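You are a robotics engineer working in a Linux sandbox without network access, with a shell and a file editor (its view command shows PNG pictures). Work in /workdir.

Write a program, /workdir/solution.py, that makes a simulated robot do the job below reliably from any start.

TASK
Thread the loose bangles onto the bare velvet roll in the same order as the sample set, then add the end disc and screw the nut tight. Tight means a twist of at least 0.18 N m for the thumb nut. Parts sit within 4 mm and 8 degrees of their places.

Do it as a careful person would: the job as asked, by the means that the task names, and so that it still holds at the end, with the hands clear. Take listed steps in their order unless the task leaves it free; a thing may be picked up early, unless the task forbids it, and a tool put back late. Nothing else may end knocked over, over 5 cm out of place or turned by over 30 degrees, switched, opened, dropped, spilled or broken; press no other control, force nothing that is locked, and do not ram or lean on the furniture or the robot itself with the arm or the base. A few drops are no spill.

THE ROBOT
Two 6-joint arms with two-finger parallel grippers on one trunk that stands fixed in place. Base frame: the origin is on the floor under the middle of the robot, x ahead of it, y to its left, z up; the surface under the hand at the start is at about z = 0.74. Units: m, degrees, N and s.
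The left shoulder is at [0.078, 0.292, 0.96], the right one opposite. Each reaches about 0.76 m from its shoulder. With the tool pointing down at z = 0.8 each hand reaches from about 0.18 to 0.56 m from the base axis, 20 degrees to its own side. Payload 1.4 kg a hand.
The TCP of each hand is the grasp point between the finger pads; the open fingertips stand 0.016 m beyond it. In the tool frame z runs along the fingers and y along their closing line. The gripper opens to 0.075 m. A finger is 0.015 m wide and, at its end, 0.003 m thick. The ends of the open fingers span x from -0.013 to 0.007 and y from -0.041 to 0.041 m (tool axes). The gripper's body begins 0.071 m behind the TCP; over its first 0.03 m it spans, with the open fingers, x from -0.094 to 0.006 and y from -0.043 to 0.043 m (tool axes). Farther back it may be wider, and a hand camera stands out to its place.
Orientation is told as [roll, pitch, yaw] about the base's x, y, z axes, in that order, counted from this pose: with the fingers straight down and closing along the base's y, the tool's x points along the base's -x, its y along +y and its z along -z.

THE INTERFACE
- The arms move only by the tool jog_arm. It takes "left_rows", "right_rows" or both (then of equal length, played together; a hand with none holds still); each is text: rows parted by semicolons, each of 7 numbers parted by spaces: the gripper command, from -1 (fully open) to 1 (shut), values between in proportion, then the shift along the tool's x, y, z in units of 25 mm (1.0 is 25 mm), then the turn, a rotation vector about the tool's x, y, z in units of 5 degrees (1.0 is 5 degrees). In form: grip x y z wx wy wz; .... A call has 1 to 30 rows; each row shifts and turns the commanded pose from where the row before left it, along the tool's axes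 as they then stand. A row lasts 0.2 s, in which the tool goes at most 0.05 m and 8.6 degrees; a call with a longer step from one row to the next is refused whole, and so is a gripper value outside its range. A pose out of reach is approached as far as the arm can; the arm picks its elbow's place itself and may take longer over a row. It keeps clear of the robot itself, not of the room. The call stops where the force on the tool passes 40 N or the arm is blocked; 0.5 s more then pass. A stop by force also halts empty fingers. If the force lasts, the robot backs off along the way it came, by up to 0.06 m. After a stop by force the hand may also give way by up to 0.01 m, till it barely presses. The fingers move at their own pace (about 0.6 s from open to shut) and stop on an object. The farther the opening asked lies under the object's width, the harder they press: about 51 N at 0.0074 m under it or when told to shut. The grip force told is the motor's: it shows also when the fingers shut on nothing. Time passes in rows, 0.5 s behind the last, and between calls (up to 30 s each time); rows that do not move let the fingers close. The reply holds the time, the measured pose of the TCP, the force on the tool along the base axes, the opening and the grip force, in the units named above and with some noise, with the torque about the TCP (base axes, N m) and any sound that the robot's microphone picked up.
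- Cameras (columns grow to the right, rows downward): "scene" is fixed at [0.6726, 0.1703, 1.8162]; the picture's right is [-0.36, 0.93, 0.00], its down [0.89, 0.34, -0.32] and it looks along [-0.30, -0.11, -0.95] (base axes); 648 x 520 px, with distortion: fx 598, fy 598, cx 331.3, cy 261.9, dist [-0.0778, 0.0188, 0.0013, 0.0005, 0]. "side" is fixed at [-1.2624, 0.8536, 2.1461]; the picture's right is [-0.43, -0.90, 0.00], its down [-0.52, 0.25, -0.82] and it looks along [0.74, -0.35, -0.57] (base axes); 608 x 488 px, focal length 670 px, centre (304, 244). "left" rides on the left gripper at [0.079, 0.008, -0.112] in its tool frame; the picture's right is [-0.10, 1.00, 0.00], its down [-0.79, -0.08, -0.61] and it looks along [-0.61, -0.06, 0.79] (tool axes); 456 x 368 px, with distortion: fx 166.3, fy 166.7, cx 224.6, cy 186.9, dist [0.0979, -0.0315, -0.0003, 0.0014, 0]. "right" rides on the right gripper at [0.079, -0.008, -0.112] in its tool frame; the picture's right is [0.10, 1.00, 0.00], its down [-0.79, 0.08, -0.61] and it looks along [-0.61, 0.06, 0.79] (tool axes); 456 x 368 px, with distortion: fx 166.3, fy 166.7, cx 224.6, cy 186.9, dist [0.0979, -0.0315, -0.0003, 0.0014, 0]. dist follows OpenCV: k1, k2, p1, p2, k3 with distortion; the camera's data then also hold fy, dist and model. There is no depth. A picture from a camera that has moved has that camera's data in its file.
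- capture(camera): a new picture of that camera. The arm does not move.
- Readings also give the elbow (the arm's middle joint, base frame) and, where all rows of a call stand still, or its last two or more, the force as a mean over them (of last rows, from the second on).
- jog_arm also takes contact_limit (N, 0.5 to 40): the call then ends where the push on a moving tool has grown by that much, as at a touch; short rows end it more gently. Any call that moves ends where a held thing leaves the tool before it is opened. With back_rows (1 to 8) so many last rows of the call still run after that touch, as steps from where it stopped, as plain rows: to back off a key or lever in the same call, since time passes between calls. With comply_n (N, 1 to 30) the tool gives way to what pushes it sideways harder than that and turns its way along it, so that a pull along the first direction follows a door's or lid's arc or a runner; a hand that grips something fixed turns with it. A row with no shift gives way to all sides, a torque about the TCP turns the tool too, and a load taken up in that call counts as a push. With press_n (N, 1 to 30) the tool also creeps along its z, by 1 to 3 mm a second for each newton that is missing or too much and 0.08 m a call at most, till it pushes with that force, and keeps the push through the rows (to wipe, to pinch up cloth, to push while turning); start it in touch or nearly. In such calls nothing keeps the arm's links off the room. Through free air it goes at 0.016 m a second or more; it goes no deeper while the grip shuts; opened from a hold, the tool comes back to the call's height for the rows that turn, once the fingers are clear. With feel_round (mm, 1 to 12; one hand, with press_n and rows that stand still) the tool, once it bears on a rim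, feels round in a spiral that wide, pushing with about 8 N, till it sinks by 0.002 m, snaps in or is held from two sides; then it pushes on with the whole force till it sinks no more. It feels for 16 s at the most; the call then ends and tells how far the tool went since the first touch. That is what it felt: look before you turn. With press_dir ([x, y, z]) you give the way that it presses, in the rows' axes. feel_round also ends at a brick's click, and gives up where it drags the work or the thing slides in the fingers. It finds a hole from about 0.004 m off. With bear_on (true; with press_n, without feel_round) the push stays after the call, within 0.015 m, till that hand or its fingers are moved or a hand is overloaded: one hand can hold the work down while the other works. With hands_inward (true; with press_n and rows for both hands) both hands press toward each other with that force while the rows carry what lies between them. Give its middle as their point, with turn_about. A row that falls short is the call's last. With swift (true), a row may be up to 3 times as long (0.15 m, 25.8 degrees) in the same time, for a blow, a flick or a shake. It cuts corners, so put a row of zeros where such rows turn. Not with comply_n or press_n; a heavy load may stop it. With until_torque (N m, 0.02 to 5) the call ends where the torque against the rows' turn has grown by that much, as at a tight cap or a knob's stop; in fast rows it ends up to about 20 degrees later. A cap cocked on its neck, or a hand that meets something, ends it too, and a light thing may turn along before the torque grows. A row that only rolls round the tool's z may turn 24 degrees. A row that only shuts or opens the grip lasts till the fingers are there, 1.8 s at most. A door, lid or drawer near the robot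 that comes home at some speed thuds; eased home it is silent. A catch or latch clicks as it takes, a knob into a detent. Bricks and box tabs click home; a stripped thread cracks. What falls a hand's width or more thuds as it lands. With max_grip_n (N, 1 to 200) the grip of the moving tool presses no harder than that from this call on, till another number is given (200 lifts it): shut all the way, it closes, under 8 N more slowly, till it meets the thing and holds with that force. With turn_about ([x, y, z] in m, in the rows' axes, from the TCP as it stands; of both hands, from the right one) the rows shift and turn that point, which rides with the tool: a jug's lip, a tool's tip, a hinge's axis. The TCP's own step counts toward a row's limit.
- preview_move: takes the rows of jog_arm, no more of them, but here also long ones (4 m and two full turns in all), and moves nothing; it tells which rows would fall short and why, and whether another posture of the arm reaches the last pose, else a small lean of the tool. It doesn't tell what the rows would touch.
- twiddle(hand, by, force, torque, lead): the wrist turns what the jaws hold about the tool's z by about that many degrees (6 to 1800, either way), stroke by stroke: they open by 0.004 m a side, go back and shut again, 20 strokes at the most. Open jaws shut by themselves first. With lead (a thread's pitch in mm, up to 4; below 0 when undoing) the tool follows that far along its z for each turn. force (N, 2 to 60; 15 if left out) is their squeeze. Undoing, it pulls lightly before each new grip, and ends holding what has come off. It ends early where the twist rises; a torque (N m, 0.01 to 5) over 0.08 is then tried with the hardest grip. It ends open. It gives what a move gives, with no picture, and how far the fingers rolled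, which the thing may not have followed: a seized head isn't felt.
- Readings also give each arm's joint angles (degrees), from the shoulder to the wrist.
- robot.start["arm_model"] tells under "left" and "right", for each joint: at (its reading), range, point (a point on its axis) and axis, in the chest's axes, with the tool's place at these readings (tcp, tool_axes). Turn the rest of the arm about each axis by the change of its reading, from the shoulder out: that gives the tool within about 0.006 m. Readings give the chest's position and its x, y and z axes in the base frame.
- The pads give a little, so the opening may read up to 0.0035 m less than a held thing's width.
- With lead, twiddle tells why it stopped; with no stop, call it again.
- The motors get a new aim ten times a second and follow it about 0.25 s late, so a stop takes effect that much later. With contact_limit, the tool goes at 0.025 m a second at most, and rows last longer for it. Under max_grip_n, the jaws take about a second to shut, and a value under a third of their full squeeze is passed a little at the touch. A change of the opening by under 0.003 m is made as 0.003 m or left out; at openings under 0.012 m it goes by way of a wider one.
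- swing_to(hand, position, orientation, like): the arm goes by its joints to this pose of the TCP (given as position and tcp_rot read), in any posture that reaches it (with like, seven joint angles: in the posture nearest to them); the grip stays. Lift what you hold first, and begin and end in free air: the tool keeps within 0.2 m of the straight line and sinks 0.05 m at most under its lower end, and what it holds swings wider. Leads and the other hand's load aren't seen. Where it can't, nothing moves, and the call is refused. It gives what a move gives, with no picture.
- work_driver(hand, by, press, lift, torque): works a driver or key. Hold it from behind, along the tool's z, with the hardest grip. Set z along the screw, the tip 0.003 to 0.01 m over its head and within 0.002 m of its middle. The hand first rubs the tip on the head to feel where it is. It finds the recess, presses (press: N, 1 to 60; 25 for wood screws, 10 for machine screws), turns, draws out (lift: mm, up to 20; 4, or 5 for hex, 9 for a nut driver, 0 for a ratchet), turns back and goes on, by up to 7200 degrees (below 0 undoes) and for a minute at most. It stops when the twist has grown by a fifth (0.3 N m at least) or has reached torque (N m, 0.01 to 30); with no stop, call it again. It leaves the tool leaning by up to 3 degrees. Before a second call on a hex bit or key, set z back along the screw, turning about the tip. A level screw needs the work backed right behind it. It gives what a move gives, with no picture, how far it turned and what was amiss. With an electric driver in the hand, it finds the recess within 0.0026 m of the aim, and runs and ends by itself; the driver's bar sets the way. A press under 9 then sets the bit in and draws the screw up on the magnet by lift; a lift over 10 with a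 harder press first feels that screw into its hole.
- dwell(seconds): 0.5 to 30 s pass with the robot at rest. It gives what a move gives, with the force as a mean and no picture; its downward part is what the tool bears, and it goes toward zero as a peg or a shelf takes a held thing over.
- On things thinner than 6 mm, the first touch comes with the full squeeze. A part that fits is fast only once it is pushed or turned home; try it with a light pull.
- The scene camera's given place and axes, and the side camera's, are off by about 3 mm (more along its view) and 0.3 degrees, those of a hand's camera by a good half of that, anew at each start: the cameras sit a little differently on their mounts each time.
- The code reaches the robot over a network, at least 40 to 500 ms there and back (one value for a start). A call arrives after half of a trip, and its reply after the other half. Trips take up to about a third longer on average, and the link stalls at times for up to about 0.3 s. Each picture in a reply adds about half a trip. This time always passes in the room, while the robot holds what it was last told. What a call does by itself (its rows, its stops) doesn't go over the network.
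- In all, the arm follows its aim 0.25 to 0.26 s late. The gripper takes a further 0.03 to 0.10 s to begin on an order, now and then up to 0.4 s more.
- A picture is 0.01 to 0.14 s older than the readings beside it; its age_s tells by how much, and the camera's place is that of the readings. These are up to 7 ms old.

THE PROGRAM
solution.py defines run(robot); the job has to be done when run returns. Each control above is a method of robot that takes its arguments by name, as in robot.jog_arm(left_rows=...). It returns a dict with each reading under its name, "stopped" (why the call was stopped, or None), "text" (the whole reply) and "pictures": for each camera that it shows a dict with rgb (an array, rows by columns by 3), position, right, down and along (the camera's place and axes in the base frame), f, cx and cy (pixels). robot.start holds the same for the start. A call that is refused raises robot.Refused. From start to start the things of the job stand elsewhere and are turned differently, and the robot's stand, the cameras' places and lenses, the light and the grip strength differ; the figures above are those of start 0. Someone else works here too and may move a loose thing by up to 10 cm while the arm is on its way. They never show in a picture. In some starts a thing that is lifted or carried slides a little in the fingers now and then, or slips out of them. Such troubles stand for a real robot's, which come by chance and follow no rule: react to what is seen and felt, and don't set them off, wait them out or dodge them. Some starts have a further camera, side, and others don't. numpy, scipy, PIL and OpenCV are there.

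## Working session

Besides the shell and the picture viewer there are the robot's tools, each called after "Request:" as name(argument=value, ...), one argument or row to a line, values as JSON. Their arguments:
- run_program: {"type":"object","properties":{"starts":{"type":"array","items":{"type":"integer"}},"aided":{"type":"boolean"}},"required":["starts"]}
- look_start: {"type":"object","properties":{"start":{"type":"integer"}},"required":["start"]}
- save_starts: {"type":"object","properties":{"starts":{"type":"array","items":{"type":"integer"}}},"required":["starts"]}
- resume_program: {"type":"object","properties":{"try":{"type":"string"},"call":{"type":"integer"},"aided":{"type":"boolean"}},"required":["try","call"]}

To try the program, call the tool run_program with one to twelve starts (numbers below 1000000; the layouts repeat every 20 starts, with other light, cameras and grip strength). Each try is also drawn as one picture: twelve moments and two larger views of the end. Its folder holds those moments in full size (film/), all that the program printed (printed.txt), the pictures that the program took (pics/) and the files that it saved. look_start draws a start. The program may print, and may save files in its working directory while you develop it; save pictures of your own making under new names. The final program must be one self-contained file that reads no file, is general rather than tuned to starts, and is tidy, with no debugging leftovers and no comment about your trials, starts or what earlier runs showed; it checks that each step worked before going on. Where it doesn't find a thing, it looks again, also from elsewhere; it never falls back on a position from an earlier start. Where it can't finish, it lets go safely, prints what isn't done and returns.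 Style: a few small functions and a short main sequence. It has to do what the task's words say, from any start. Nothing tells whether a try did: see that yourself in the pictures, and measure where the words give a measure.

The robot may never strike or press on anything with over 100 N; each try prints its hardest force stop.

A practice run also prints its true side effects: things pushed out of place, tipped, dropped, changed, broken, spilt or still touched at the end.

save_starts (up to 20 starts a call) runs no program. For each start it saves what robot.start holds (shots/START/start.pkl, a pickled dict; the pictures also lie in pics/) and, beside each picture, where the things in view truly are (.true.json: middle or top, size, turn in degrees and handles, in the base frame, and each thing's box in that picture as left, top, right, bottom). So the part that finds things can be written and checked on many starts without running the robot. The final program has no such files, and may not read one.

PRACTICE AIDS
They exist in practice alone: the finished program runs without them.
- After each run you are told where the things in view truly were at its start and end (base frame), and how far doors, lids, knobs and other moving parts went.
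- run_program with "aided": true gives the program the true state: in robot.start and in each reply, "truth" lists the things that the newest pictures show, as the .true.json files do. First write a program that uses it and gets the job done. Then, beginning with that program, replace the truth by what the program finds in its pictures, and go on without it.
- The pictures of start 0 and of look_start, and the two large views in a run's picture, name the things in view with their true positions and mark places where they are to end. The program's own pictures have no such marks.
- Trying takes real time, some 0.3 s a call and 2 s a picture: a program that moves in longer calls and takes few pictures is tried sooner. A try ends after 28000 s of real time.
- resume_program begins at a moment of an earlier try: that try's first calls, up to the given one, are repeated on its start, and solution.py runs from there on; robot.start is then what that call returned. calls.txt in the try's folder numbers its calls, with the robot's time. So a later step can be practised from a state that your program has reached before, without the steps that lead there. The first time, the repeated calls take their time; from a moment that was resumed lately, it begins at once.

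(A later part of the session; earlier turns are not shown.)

Request:
run_program(
  starts=[800,801,802,803,804,805,806,807,808,809,810,811],
  aided=true,
)

```text
start 800: the program ran to its end; ended at 2103 s after 1163 calls; force stops 0; side effects: none; picture: runs/032_start800/film.png
truly, at the start (base frame, m): bare bangle roll middle [0.375, 0.025, 0.841], turned -90.0 degrees; gold chain bangle middle [0.238, -0.109, 0.756], turned -123.0 degrees; teal silk bangle middle [0.321, 0.429, 0.746], turned 128.0 degrees; pearl bangle middle [0.352, -0.334, 0.753], turned -178.0 degrees; blue silk bangle middle [0.268, 0.146, 0.757], turned -173.0 degrees; green silk bangle middle [0.345, -0.18, 0.756], turned -90.0 degrees; broad ruby bangle middle [0.498, 0.164, 0.762], turned 31.0 degrees; green silk bangle middle [0.245, 0.325, 0.756], turned -90.0 degrees; blue silk bangle middle [0.395, -0.076, 0.757], turned -2.0 degrees; pearl bangle middle [0.361, 0.165, 0.756], turned 161.0 degrees; teal silk bangle middle [0.245, -0.275, 0.757], turned -90.0 degrees; gold chain bangle middle [0.24, 0.245, 0.756], turned 98.0 degrees; end disc middle [0.424, 0.319, 0.756], turned 116.0 degrees; thumb nut middle [0.245, 0.025, 0.761], turned -90.0 degrees; sample bangle set middle [0.444, -0.19, 0.847], turned -90.0 degrees; bangle set board middle [0.345, 0.025, 0.745], turned -90.0 degrees
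truly, at the end (base frame, m): bare bangle roll middle [0.374, 0.025, 0.841], turned -92.0 degrees; gold chain bangle middle [0.374, 0.025, 0.778], turned -94.0 degrees; teal silk bangle middle [0.374, 0.025, 0.789], turned 63.0 degrees; pearl bangle middle [0.374, 0.026, 0.876], turned -47.0 degrees; blue silk bangle middle [0.375, 0.025, 0.81], turned 162.0 degrees; green silk bangle middle [0.374, 0.024, 0.821], turned -118.0 degrees; broad ruby bangle middle [0.374, 0.026, 0.838], turned -46.0 degrees; green silk bangle middle [0.375, 0.026, 0.855], turned 157.0 degrees; blue silk bangle middle [0.374, 0.026, 0.865], turned -4.0 degrees; pearl bangle middle [0.374, 0.026, 0.799], turned 149.0 degrees; teal silk bangle middle [0.374, 0.025, 0.887], turned -51.0 degrees; gold chain bangle middle [0.374, 0.025, 0.898], turned -7.0 degrees; end disc middle [0.373, 0.025, 0.918], turned 70.0 degrees; thumb nut middle [0.374, 0.025, 0.933], turned -63.0 degrees

start 801: the program ran to its end; ended at 2903 s after 1157 calls; force stops 0; side effects: none; picture: runs/032_start801/film.png
truly, at the start (base frame, m): bare bangle roll middle [0.397, 0.064, 0.841], turned -113.0 degrees; gold chain bangle middle [0.212, -0.189, 0.756], turned 35.0 degrees; teal silk bangle middle [0.357, 0.311, 0.757], turned -91.0 degrees; pearl bangle middle [0.335, -0.355, 0.751], turned -168.0 degrees; blue silk bangle middle [0.214, 0.1, 0.757], turned -89.0 degrees; green silk bangle middle [0.206, 0.009, 0.756], turned -179.0 degrees; broad ruby bangle middle [0.506, 0.214, 0.762], turned 28.0 degrees; green silk bangle middle [0.44, 0.422, 0.745], turned -100.0 degrees; blue silk bangle middle [0.329, -0.155, 0.757], turned -74.0 degrees; pearl bangle middle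 [0.355, 0.216, 0.756], turned -91.0 degrees; teal silk bangle middle [0.213, -0.286, 0.757], turned 0.0 degrees; gold chain bangle middle [0.212, 0.237, 0.756], turned 70.0 degrees; end disc middle [0.34, 0.424, 0.745], turned -73.0 degrees; thumb nut middle [0.278, -0.007, 0.761], turned -74.0 degrees; sample bangle set middle [0.446, -0.206, 0.847], turned -91.0 degrees; bangle set board middle [0.351, 0.011, 0.745], turned -91.0 degrees
truly, at the end (base frame, m): bare bangle roll middle [0.397, 0.064, 0.841], turned -113.0 degrees; gold chain bangle middle [0.397, 0.064, 0.778], turned 164.0 degrees; teal silk bangle middle [0.397, 0.064, 0.789], turned -128.0 degrees; pearl bangle middle [0.398, 0.064, 0.877], turned -98.0 degrees; blue silk bangle middle [0.397, 0.063, 0.866], turned 170.0 degrees; green silk bangle middle [0.397, 0.064, 0.855], turned 75.0 degrees; broad ruby bangle middle [0.398, 0.064, 0.838], turned 16.0 degrees; green silk bangle middle [0.398, 0.063, 0.821], turned -156.0 degrees; blue silk bangle middle [0.397, 0.065, 0.81], turned -75.0 degrees; pearl bangle middle [0.398, 0.063, 0.799], turned -108.0 degrees; teal silk bangle middle [0.398, 0.064, 0.888], turned 10.0 degrees; gold chain bangle middle [0.212, 0.237, 0.756], turned 70.0 degrees; end disc middle [0.34, 0.424, 0.745], turned -73.0 degrees; thumb nut middle [0.278, -0.007, 0.761], turned -74.0 degrees

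start 802: the program ran to its end; ended at 2248 s after 1134 calls; force stops 0; side effects: none; picture: runs/032_start802/film.png
truly, at the start (base frame, m): bare bangle roll middle [0.389, 0.029, 0.841], turned 85.0 degrees; gold chain bangle middle [0.245, -0.23, 0.756], turned -90.0 degrees; teal silk bangle middle [0.23, 0.372, 0.746], turned -103.0 degrees; pearl bangle middle [0.443, -0.404, 0.749], turned -17.0 degrees; blue silk bangle middle [0.209, 0.034, 0.757], turned -25.0 degrees; green silk bangle middle [0.327, -0.213, 0.756], turned 6.0 degrees; broad ruby bangle middle [0.543, 0.236, 0.752], turned 117.0 degrees; green silk bangle middle [0.245, 0.275, 0.756], turned -90.0 degrees; blue silk bangle middle [0.276, -0.131, 0.757], turned -176.0 degrees; pearl bangle middle [0.345, 0.18, 0.756], turned -90.0 degrees; teal silk bangle middle [0.234, -0.36, 0.757], turned 81.0 degrees; gold chain bangle middle [0.245, 0.18, 0.756], turned -90.0 degrees; end disc middle [0.331, 0.348, 0.751], turned 136.0 degrees; thumb nut middle [0.326, -0.065, 0.761], turned 84.0 degrees; sample bangle set middle [0.444, -0.24, 0.847], turned -90.0 degrees; bangle set board middle [0.345, -0.025, 0.745], turned -90.0 degrees
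truly, at the end (base frame, m): bare bangle roll middle [0.388, 0.03, 0.841], turned 63.0 degrees; gold chain bangle middle [0.388, 0.03, 0.898], turned -141.0 degrees; teal silk bangle middle [0.387, 0.03, 0.789], turned 33.0 degrees; pearl bangle middle [0.388, 0.03, 0.876], turned -52.0 degrees; blue silk bangle middle [0.388, 0.03, 0.865], turned -25.0 degrees; green silk bangle middle [0.388, 0.03, 0.855], turned -27.0 degrees; broad ruby bangle middle [0.388, 0.03, 0.838], turned 65.0 degrees; green silk bangle middle [0.387, 0.03, 0.821], turned 64.0 degrees; blue silk bangle middle [0.388, 0.03, 0.81], turned -165.0 degrees; pearl bangle middle [0.388, 0.03, 0.799], turned -132.0 degrees; teal silk bangle middle [0.388, 0.03, 0.887], turned -133.0 degrees; gold chain bangle middle [0.388, 0.031, 0.778], turned -154.0 degrees; end disc middle [0.388, 0.031, 0.918], turned 54.0 degrees; thumb nut middle [0.388, 0.03, 0.933], turned 115.0 degrees; sample bangle set middle [0.443, -0.24, 0.847], turned -90.0 degrees

start 803: the program ran to its end; ended at 3042 s after 1603 calls; force stops 0; side effects: none; picture: runs/032_start803/film.png
truly, at the start (base frame, m): bare bangle roll middle [0.528, -0.065, 0.841], turned -89.0 degrees; gold chain bangle middle [0.377, -0.235, 0.756], turned 166.0 degrees; teal silk bangle middle [0.405, 0.323, 0.746], turned -72.0 degrees; pearl bangle middle [0.502, -0.365, 0.756], turned -89.0 degrees; blue silk bangle middle [0.359, -0.138, 0.757], turned -133.0 degrees; green silk bangle middle [0.501, -0.271, 0.756], turned -89.0 degrees; broad ruby bangle middle [0.587, 0.063, 0.763], turned 163.0 degrees; green silk bangle middle [0.393, 0.233, 0.756], turned -89.0 degrees; blue silk bangle middle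 [0.496, 0.05, 0.757], turned -3.0 degrees; pearl bangle middle [0.523, 0.164, 0.756], turned -52.0 degrees; teal silk bangle middle [0.349, -0.38, 0.755], turned 88.0 degrees; gold chain bangle middle [0.388, 0.057, 0.756], turned 98.0 degrees; end disc middle [0.576, 0.272, 0.756], turned -22.0 degrees; thumb nut middle [0.411, -0.025, 0.761], turned -116.0 degrees; bangle set board middle [0.498, -0.066, 0.745], turned -89.0 degrees; sample bangle set middle [0.6, -0.279, 0.847], turned -89.0 degrees
truly, at the end (base frame, m): bare bangle roll middle [0.538, -0.073, 0.841], turned -118.0 degrees; gold chain bangle middle [0.538, -0.073, 0.778], turned 146.0 degrees; teal silk bangle middle [0.538, -0.073, 0.887], turned -160.0 degrees; pearl bangle middle [0.538, -0.073, 0.799], turned -105.0 degrees; blue silk bangle middle [0.537, -0.073, 0.81], turned -164.0 degrees; green silk bangle middle [0.538, -0.073, 0.821], turned -83.0 degrees; broad ruby bangle middle [0.538, -0.073, 0.838], turned 104.0 degrees; green silk bangle middle [0.538, -0.073, 0.855], turned -163.0 degrees; blue silk bangle middle [0.538, -0.073, 0.865], turned -23.0 degrees; pearl bangle middle [0.538, -0.073, 0.876], turned -121.0 degrees; teal silk bangle middle [0.539, -0.073, 0.789], turned 126.0 degrees; gold chain bangle middle [0.538, -0.073, 0.898], turned 44.0 degrees; end disc middle [0.538, -0.072, 0.918], turned -115.0 degrees; thumb nut middle [0.538, -0.073, 0.933], turned -134.0 degrees

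start 804: the program ran to its end; ended at 2706 s after 1283 calls; force stops 0; side effects: none; picture: runs/032_start804/film.png
truly, at the start (base frame, m): bare bangle roll middle [0.375, 0.075, 0.841], turned -90.0 degrees; gold chain bangle middle [0.236, -0.128, 0.756], turned -177.0 degrees; teal silk bangle middle [0.347, 0.416, 0.757], turned -86.0 degrees; pearl bangle middle [0.407, -0.291, 0.752], turned -95.0 degrees; blue silk bangle middle [0.302, 0.194, 0.757], turned 3.0 degrees; green silk bangle middle [0.203, 0.047, 0.756], turned -88.0 degrees; broad ruby bangle middle [0.445, 0.244, 0.763], turned 119.0 degrees; green silk bangle middle [0.232, 0.472, 0.745], turned -109.0 degrees; blue silk bangle middle [0.245, -0.035, 0.757], turned -90.0 degrees; pearl bangle middle [0.325, 0.306, 0.756], turned -169.0 degrees; teal silk bangle middle [0.207, -0.222, 0.757], turned -55.0 degrees; gold chain bangle middle [0.245, 0.28, 0.756], turned -90.0 degrees; end disc middle [0.443, 0.473, 0.745], turned 92.0 degrees; thumb nut middle [0.318, -0.018, 0.761], turned 65.0 degrees; sample bangle set middle [0.444, -0.14, 0.847], turned -90.0 degrees; bangle set board middle [0.345, 0.075, 0.745], turned -90.0 degrees
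truly, at the end (base frame, m): bare bangle roll middle [0.376, 0.076, 0.841], turned -97.0 degrees; gold chain bangle middle [0.376, 0.076, 0.898], turned -152.0 degrees; teal silk bangle middle [0.375, 0.076, 0.789], turned -164.0 degrees; pearl bangle middle [0.376, 0.076, 0.876], turned -50.0 degrees; blue silk bangle middle [0.376, 0.076, 0.81], turned 7.0 degrees; green silk bangle middle [0.376, 0.077, 0.855], turned -93.0 degrees; broad ruby bangle middle [0.376, 0.076, 0.838], turned 85.0 degrees; green silk bangle middle [0.376, 0.076, 0.821], turned -144.0 degrees; blue silk bangle middle [0.376, 0.076, 0.865], turned -68.0 degrees; pearl bangle middle [0.376, 0.076, 0.799], turned 112.0 degrees; teal silk bangle middle [0.377, 0.076, 0.887], turned 35.0 degrees; gold chain bangle middle [0.376, 0.077, 0.778], turned 110.0 degrees; end disc middle [0.376, 0.077, 0.918], turned 24.0 degrees; thumb nut middle [0.376, 0.076, 0.933], turned 77.0 degrees

start 805: the program ran to its end; ended at 2826 s after 1247 calls; force stops 1, the hardest at 46 N; side effects: none; picture: runs/032_start805/film.png
truly, at the start (base frame, m): bare bangle roll middle [0.369, -0.036, 0.841], turned 47.0 degrees; gold chain bangle middle [0.207, -0.211, 0.756], turned -1.0 degrees; teal silk bangle middle [0.249, 0.422, 0.746], turned 94.0 degrees; pearl bangle middle [0.336, -0.329, 0.756], turned -59.0 degrees; blue silk bangle middle [0.23, 0.127, 0.757], turned -90.0 degrees; green silk bangle middle [0.308, -0.21, 0.756], turned -180.0 degrees; broad ruby bangle middle [0.488, 0.113, 0.76], turned 174.0 degrees; green silk bangle middle [0.378, 0.294, 0.756], turned -110.0 degrees; blue silk bangle middle [0.231, -0.093, 0.757], turned -90.0 degrees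; pearl bangle middle [0.315, 0.144, 0.756], turned -20.0 degrees; teal silk bangle middle [0.224, -0.309, 0.757], turned -24.0 degrees; gold chain bangle middle [0.216, 0.225, 0.756], turned -11.0 degrees; end disc middle [0.399, 0.421, 0.745], turned 175.0 degrees; thumb nut middle [0.231, 0.017, 0.761], turned -90.0 degrees; bangle set board middle [0.331, 0.017, 0.745], turned -90.0 degrees; sample bangle set middle [0.431, -0.197, 0.847], turned -90.0 degrees
truly, at the end (base frame, m): bare bangle roll middle [0.336, 0.097, 0.841], turned 90.0 degrees; gold chain bangle middle [0.336, 0.097, 0.898], turned 142.0 degrees; teal silk bangle middle [0.336, 0.096, 0.788], turned 125.0 degrees; pearl bangle middle [0.335, 0.097, 0.876], turned 34.0 degrees; blue silk bangle middle [0.336, 0.096, 0.81], turned 85.0 degrees; green silk bangle middle [0.335, 0.097, 0.854], turned -114.0 degrees; broad ruby bangle middle [0.335, 0.097, 0.838], turned 163.0 degrees; green silk bangle middle [0.335, 0.097, 0.821], turned -111.0 degrees; blue silk bangle middle [0.336, 0.097, 0.865], turned -69.0 degrees; pearl bangle middle [0.337, 0.097, 0.799], turned 2.0 degrees; teal silk bangle middle [0.336, 0.097, 0.887], turned -163.0 degrees; gold chain bangle middle [0.336, 0.098, 0.778], turned -55.0 degrees; end disc middle [0.336, 0.096, 0.918], turned -33.0 degrees; thumb nut middle [0.336, 0.097, 0.94], turned -20.0 degrees

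start 806: the program ran to its end; ended at 2800 s after 991 calls; force stops 0; side effects: none; picture: runs/032_start806/film.png
truly, at the start (base frame, m): bare bangle roll middle [0.381, -0.059, 0.841], turned -135.0 degrees; gold chain bangle middle [0.264, -0.206, 0.756], turned -91.0 degrees; teal silk bangle middle [0.365, 0.368, 0.746], turned -130.0 degrees; pearl bangle middle [0.386, -0.385, 0.751], turned -121.0 degrees; blue silk bangle middle [0.219, 0.053, 0.757], turned 163.0 degrees; green silk bangle middle [0.343, -0.219, 0.756], turned -89.0 degrees; broad ruby bangle middle [0.498, 0.152, 0.76], turned 44.0 degrees; green silk bangle middle [0.323, 0.261, 0.756], turned -135.0 degrees; blue silk bangle middle [0.205, -0.079, 0.757], turned -81.0 degrees; pearl bangle middle [0.326, 0.127, 0.756], turned 159.0 degrees; teal silk bangle middle [0.244, -0.315, 0.757], turned -89.0 degrees; gold chain bangle middle [0.236, 0.19, 0.756], turned -89.0 degrees; end disc middle [0.438, 0.278, 0.756], turned 12.0 degrees; thumb nut middle [0.24, -0.015, 0.761], turned -89.0 degrees; sample bangle set middle [0.442, -0.227, 0.847], turned -89.0 degrees; bangle set board middle [0.34, -0.014, 0.745], turned -89.0 degrees
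truly, at the end (base frame, m): bare bangle roll middle [0.381, -0.059, 0.841], turned -135.0 degrees; gold chain bangle middle [0.381, -0.059, 0.778], turned -71.0 degrees; teal silk bangle middle [0.365, 0.368, 0.746], turned -130.0 degrees; pearl bangle middle [0.386, -0.386, 0.751], turned -121.0 degrees; blue silk bangle middle [0.229, 0.023, 0.781], turned -160.0 degrees; green silk bangle middle [0.382, -0.06, 0.855], turned -58.0 degrees; broad ruby bangle middle [0.381, -0.059, 0.838], turned -15.0 degrees; green silk bangle middle [0.382, -0.06, 0.821], turned -157.0 degrees; blue silk bangle middle [0.382, -0.06, 0.81], turned -97.0 degrees; pearl bangle middle [0.381, -0.059, 0.799], turned 141.0 degrees; teal silk bangle middle [0.382, -0.06, 0.789], turned 172.0 degrees; gold chain bangle middle [0.237, 0.19, 0.756], turned -89.0 degrees; end disc middle [0.438, 0.278, 0.756], turned 12.0 degrees; thumb nut middle [0.24, -0.015, 0.761], turned -89.0 degrees; sample bangle set middle [0.442, -0.227, 0.847], turned -89.0 degrees

start 807: the program ran to its end; ended at 2544 s after 1314 calls; force stops 0; side effects: none; picture: runs/032_start807/film.png
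truly, at the start (base frame, m): bare bangle roll middle [0.495, -0.164, 0.841], turned 151.0 degrees; gold chain bangle middle [0.345, -0.33, 0.756], turned -90.0 degrees; teal silk bangle middle [0.508, 0.268, 0.746], turned 118.0 degrees; pearl bangle middle [0.511, -0.525, 0.745], turned -94.0 degrees; blue silk bangle middle [0.308, -0.045, 0.757], turned -126.0 degrees; green silk bangle middle [0.439, -0.376, 0.756], turned -8.0 degrees; broad ruby bangle middle [0.563, -0.006, 0.763], turned 26.0 degrees; green silk bangle middle [0.409, 0.266, 0.745], turned 84.0 degrees; blue silk bangle middle [0.367, -0.244, 0.757], turned -177.0 degrees; pearl bangle middle [0.432, -0.009, 0.756], turned -27.0 degrees; teal silk bangle middle [0.326, -0.428, 0.757], turned 72.0 degrees; gold chain bangle middle [0.345, 0.08, 0.756], turned -90.0 degrees; end disc middle [0.545, 0.175, 0.756], turned -90.0 degrees; thumb nut middle [0.384, -0.145, 0.761], turned 15.0 degrees; sample bangle set middle [0.544, -0.34, 0.847], turned -90.0 degrees; bangle set board middle [0.445, -0.125, 0.745], turned -90.0 degrees
truly, at the end (base frame, m): bare bangle roll middle [0.489, -0.162, 0.841], turned 142.0 degrees; gold chain bangle middle [0.489, -0.162, 0.898], turned -74.0 degrees; teal silk bangle middle [0.489, -0.163, 0.887], turned -38.0 degrees; pearl bangle middle [0.488, -0.162, 0.799], turned -73.0 degrees; blue silk bangle middle [0.489, -0.163, 0.865], turned 123.0 degrees; green silk bangle middle [0.489, -0.162, 0.821], turned -17.0 degrees; broad ruby bangle middle [0.489, -0.163, 0.838], turned -15.0 degrees; green silk bangle middle [0.489, -0.162, 0.855], turned 23.0 degrees; blue silk bangle middle [0.489, -0.163, 0.81], turned -180.0 degrees; pearl bangle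 middle [0.489, -0.162, 0.876], turned -57.0 degrees; teal silk bangle middle [0.49, -0.163, 0.789], turned 117.0 degrees; gold chain bangle middle [0.488, -0.162, 0.778], turned -124.0 degrees; end disc middle [0.489, -0.162, 0.918], turned -166.0 degrees; thumb nut middle [0.489, -0.162, 0.933], turned 33.0 degrees

start 808: the program ran to its end; ended at 1855 s after 1041 calls; force stops 0; side effects: none; picture: runs/032_start808/film.png
truly, at the start (base frame, m): bare bangle roll middle [0.386, 0.129, 0.841], turned 5.0 degrees; gold chain bangle middle [0.332, -0.051, 0.756], turned -174.0 degrees; teal silk bangle middle [0.43, 0.475, 0.746], turned 151.0 degrees; pearl bangle middle [0.433, -0.256, 0.756], turned -99.0 degrees; blue silk bangle middle [0.251, 0.191, 0.757], turned -40.0 degrees; green silk bangle middle [0.307, -0.175, 0.756], turned -12.0 degrees; broad ruby bangle middle [0.504, 0.229, 0.76], turned -112.0 degrees; green silk bangle middle [0.237, 0.469, 0.745], turned 93.0 degrees; blue silk bangle middle [0.224, 0.005, 0.757], turned 76.0 degrees; pearl bangle middle [0.399, 0.244, 0.756], turned -173.0 degrees; teal silk bangle middle [0.218, -0.223, 0.757], turned -168.0 degrees; gold chain bangle middle [0.281, 0.317, 0.756], turned -85.0 degrees; end disc middle [0.412, 0.347, 0.756], turned 49.0 degrees; thumb nut middle [0.241, 0.117, 0.761], turned 10.0 degrees; sample bangle set middle [0.444, -0.14, 0.847], turned -90.0 degrees; bangle set board middle [0.345, 0.075, 0.745], turned -90.0 degrees
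truly, at the end (base frame, m): bare bangle roll middle [0.384, 0.127, 0.841], turned 3.0 degrees; gold chain bangle middle [0.384, 0.128, 0.778], turned -157.0 degrees; teal silk bangle middle [0.384, 0.127, 0.789], turned 107.0 degrees; pearl bangle middle [0.384, 0.128, 0.876], turned -105.0 degrees; blue silk bangle middle [0.385, 0.127, 0.81], turned 9.0 degrees; green silk bangle middle [0.385, 0.128, 0.821], turned 38.0 degrees; broad ruby bangle middle [0.384, 0.128, 0.838], turned -131.0 degrees; green silk bangle middle [0.384, 0.127, 0.855], turned -6.0 degrees; blue silk bangle middle [0.385, 0.128, 0.865], turned 172.0 degrees; pearl bangle middle [0.384, 0.128, 0.799], turned 124.0 degrees; teal silk bangle middle [0.385, 0.127, 0.887], turned -173.0 degrees; gold chain bangle middle [0.384, 0.127, 0.898], turned -170.0 degrees; end disc middle [0.383, 0.128, 0.918], turned 10.0 degrees; thumb nut middle [0.384, 0.127, 0.933], turned 73.0 degrees

start 809: the program ran to its end; ended at 1871 s after 1053 calls; force stops 0; side effects: none; picture: runs/032_start809/film.png
truly, at the start (base frame, m): bare bangle roll middle [0.425, -0.022, 0.841], turned -90.0 degrees; gold chain bangle middle [0.292, -0.154, 0.756], turned -33.0 degrees; teal silk bangle middle [0.406, 0.297, 0.757], turned 92.0 degrees; pearl bangle middle [0.396, -0.398, 0.75], turned 89.0 degrees; blue silk bangle middle [0.274, 0.004, 0.757], turned -105.0 degrees; green silk bangle middle [0.382, -0.199, 0.756], turned -93.0 degrees; broad ruby bangle middle [0.503, 0.138, 0.763], turned -77.0 degrees; green silk bangle middle [0.294, 0.319, 0.756], turned -125.0 degrees; blue silk bangle middle [0.31, 0.1, 0.757], turned 5.0 degrees; pearl bangle middle [0.394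, 0.183, 0.756], turned -90.0 degrees; teal silk bangle middle [0.295, -0.356, 0.757], turned -55.0 degrees; gold chain bangle middle [0.294, 0.182, 0.756], turned -90.0 degrees; end disc middle [0.493, 0.279, 0.756], turned -90.0 degrees; thumb nut middle [0.329, -0.069, 0.761], turned 43.0 degrees; bangle set board middle [0.395, -0.022, 0.745], turned -90.0 degrees; sample bangle set middle [0.496, -0.236, 0.847], turned -90.0 degrees
truly, at the end (base frame, m): bare bangle roll middle [0.422, -0.023, 0.841], turned -92.0 degrees; gold chain bangle middle [0.422, -0.023, 0.898], turned -49.0 degrees; teal silk bangle middle [0.422, -0.023, 0.789], turned 46.0 degrees; pearl bangle middle [0.422, -0.023, 0.876], turned 141.0 degrees; blue silk bangle middle [0.423, -0.024, 0.865], turned -137.0 degrees; green silk bangle middle [0.423, -0.023, 0.821], turned -56.0 degrees; broad ruby bangle middle [0.422, -0.023, 0.838], turned -103.0 degrees; green silk bangle middle [0.422, -0.023, 0.855], turned 134.0 degrees; blue silk bangle middle [0.423, -0.023, 0.81], turned -22.0 degrees; pearl bangle middle [0.423, -0.023, 0.799], turned -121.0 degrees; teal silk bangle middle [0.423, -0.023, 0.887], turned 26.0 degrees; gold chain bangle middle [0.423, -0.023, 0.778], turned -119.0 degrees; end disc middle [0.422, -0.023, 0.918], turned -131.0 degrees; thumb nut middle [0.422, -0.023, 0.933], turned 81.0 degrees

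start 810: the program ran to its end; ended at 2588 s after 1240 calls; force stops 0; side effects: none; picture: runs/032_start810/film.png
truly, at the start (base frame, m): bare bangle roll middle [0.525, -0.075, 0.841], turned -90.0 degrees; gold chain bangle middle [0.372, -0.293, 0.756], turned 170.0 degrees; teal silk bangle middle [0.55, 0.322, 0.746], turned 7.0 degrees; pearl bangle middle [0.561, -0.414, 0.756], turned 168.0 degrees; blue silk bangle middle [0.354, -0.016, 0.757], turned 91.0 degrees; green silk bangle middle [0.481, -0.282, 0.756], turned -67.0 degrees; broad ruby bangle middle [0.638, -0.048, 0.763], turned -40.0 degrees; green silk bangle middle [0.406, 0.235, 0.756], turned 8.0 degrees; blue silk bangle middle [0.395, -0.185, 0.757], turned -90.0 degrees; pearl bangle middle [0.502, 0.099, 0.756], turned -54.0 degrees; teal silk bangle middle [0.377, -0.428, 0.756], turned -87.0 degrees; gold chain bangle middle [0.352, 0.144, 0.756], turned 167.0 degrees; end disc middle [0.596, 0.2, 0.756], turned 82.0 degrees; thumb nut middle [0.419, -0.078, 0.761], turned -36.0 degrees; bangle set board middle [0.495, -0.075, 0.745], turned -90.0 degrees; sample bangle set middle [0.594, -0.29, 0.847], turned -90.0 degrees
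truly, at the end (base frame, m): bare bangle roll middle [0.526, -0.08, 0.841], turned -130.0 degrees; gold chain bangle middle [0.526, -0.08, 0.898], turned 155.0 degrees; teal silk bangle middle [0.526, -0.08, 0.887], turned -105.0 degrees; pearl bangle middle [0.526, -0.079, 0.799], turned 168.0 degrees; blue silk bangle middle [0.526, -0.079, 0.81], turned 35.0 degrees; green silk bangle middle [0.526, -0.08, 0.821], turned -72.0 degrees; broad ruby bangle middle [0.526, -0.079, 0.838], turned -89.0 degrees; green silk bangle middle [0.526, -0.079, 0.855], turned -88.0 degrees; blue silk bangle middle [0.525, -0.079, 0.865], turned -118.0 degrees; pearl bangle middle [0.526, -0.08, 0.876], turned -113.0 degrees; teal silk bangle middle [0.526, -0.08, 0.789], turned -17.0 degrees; gold chain bangle middle [0.526, -0.08, 0.778], turned 91.0 degrees; end disc middle [0.527, -0.08, 0.918], turned 1.0 degrees; thumb nut middle [0.526, -0.08, 0.933], turned -65.0 degrees

start 811: the program ran to its end; ended at 2425 s after 1232 calls; force stops 0; side effects: none; picture: runs/032_start811/film.png
truly, at the start (base frame, m): bare bangle roll middle [0.384, -0.068, 0.841], turned -141.0 degrees; gold chain bangle middle [0.258, -0.294, 0.756], turned -69.0 degrees; teal silk bangle middle [0.316, 0.368, 0.746], turned -98.0 degrees; pearl bangle middle [0.369, -0.361, 0.756], turned -67.0 degrees; blue silk bangle middle [0.218, 0.053, 0.757], turned -3.0 degrees; green silk bangle middle [0.345, -0.23, 0.756], turned -90.0 degrees; broad ruby bangle middle [0.531, 0.251, 0.752], turned 146.0 degrees; green silk bangle middle [0.224, 0.281, 0.756], turned 24.0 degrees; blue silk bangle middle [0.374, 0.089, 0.757], turned -162.0 degrees; pearl bangle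 middle [0.345, 0.18, 0.756], turned -90.0 degrees; teal silk bangle middle [0.239, -0.123, 0.757], turned -16.0 degrees; gold chain bangle middle [0.212, 0.166, 0.756], turned -145.0 degrees; end disc middle [0.326, 0.274, 0.756], turned -172.0 degrees; thumb nut middle [0.245, -0.025, 0.761], turned -90.0 degrees; bangle set board middle [0.345, -0.025, 0.745], turned -90.0 degrees; sample bangle set middle [0.444, -0.24, 0.847], turned -90.0 degrees
truly, at the end (base frame, m): bare bangle roll middle [0.381, -0.067, 0.841], turned -146.0 degrees; gold chain bangle middle [0.381, -0.068, 0.778], turned -116.0 degrees; teal silk bangle middle [0.381, -0.067, 0.789], turned 160.0 degrees; pearl bangle middle [0.381, -0.067, 0.799], turned -21.0 degrees; blue silk bangle middle [0.381, -0.068, 0.865], turned -96.0 degrees; green silk bangle middle [0.381, -0.068, 0.821], turned -52.0 degrees; broad ruby bangle middle [0.381, -0.067, 0.838], turned 100.0 degrees; green silk bangle middle [0.382, -0.068, 0.855], turned 27.0 degrees; blue silk bangle middle [0.382, -0.067, 0.81], turned 175.0 degrees; pearl bangle middle [0.381, -0.068, 0.876], turned -118.0 degrees; teal silk bangle middle [0.381, -0.067, 0.887], turned -51.0 degrees; gold chain bangle middle [0.382, -0.067, 0.898], turned -84.0 degrees; end disc middle [0.381, -0.067, 0.918], turned 172.0 degrees; thumb nut middle [0.381, -0.067, 0.933], turned -128.0 degrees; sample bangle set middle [0.443, -0.24, 0.847], turned -90.0 degrees
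```

```bash
cd /workdir; ls; ls runs | tail -14; wc src/*
```

```text
__pycache__
dev
pics
runs
shots
solution.py
src
src_032
src_ctx5
src_ctx7
src_ctx8
src_ctx9
start0
view
031_start713
031_start716
032_start800
032_start801
032_start802
032_start803
032_start804
032_start805
032_start806
032_start807
032_start808
032_start809
032_start810
032_start811
   95   502  4085 src/10_geometry.py
  120   868  6139 src/20_shapes.py
  303  2273 16910 src/30_vision.py
  109   719  5628 src/40_world.py
  325  2486 18319 src/50_arm.py
  639  3652 29107 src/60_job.py
 1591 10500 80188 total
```

```bash
cd /workdir; python3 dev/s4.py 032 | grep -v LEFT | cut -c1-260 | head -120
```

```text
(no output)
```

```bash
cd /workdir; cat dev/s4.py; ls runs/032_start801; cat dev/r.sh; wc -l runs/032_start80*/out.txt
```

```text
import sys,glob,re
import numpy as np
for d in sorted(glob.glob('runs/%s*'%sys.argv[1])):
    s=d[-3:]+':'; 
    for l in open(d+'/out.txt'):
        m=re.match(r'\[(\d+)\|(\d+)\|(\d+)\] *(.*)',l)
        if not m: continue
        c,p,t,x=m.groups(); w=x.split()
        if not w: continue
        if w[0]=='cond': s+='\n   %s c%.0f'%(w[1],np.hypot(*map(float,re.findall(r'[-+][\d.]+',x)[:2]))) if '-v' in sys.argv else ''
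        elif w[0]=='=====' and '-v' not in sys.argv: s+=' | %s@%s'%(w[1][:2],t)
        elif w[0]=='sunk':
            T=re.search(r'TRUE\((\S+) (\S+) (\S+)\)',x); s+=' (%s,%s)'%T.groups()[:2] if T else ' drop'
        elif w[0]=='check':
            T=re.findall(r'\((\d+), (\d+)\)',x); T=[a for a in T if int(a[0])>130]; g=float(w[4]); q=float(w[9][1:])
            s+=' %s[%+.1f q%.1f]'%('%s/%s'%T[-1] if T else 'ON',g,q) if T or q>.45 or g<.1 else ' ON'
        elif w[0]=='nudge': s+=' N'+w[2][0]
        elif 'again' in x: s+=' <<%s @%s>>'%(x.split(';')[0],p)
        elif w[0] in('STOPPED','REFUSED','LEFT','Not','The'): s+=' <<%s @%s>>'%(x[:60],p)
        elif w[0]=='set': s+=' setdown'
        elif w[0]=='map' and int(t)>300: s+=' REMAP'
        elif w[0]=='tight': s+=' '+x
    print(s)
calls.txt
film
film.png
log.pkl
out.txt
pics
printed.txt
solution.py
#!/bin/bash
# r.sh RUNDIR [from] [max]: ring summary
grep -v -e ' low ' -e ' track ' -e 'grip miss' -e ' watch ' -e 'left the tool' -e ' inspect ' -e ' held ' -e '=====' -e heard -e '^  ' -e '^$' /workdir/runs/$1/out.txt | sed -e 's/^\[[0-9]*|/[/' -e 's/; trying again//' | cut -c1-${4:-130} | tail -n +${2:-1} | head -${3:-50}
   247 runs/032_start800/out.txt
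   219 runs/032_start801/out.txt
   249 runs/032_start802/out.txt
   309 runs/032_start803/out.txt
   270 runs/032_start804/out.txt
   310 runs/032_start805/out.txt
   207 runs/032_start806/out.txt
   266 runs/032_start807/out.txt
   236 runs/032_start808/out.txt
   226 runs/032_start809/out.txt
  2539 total
```

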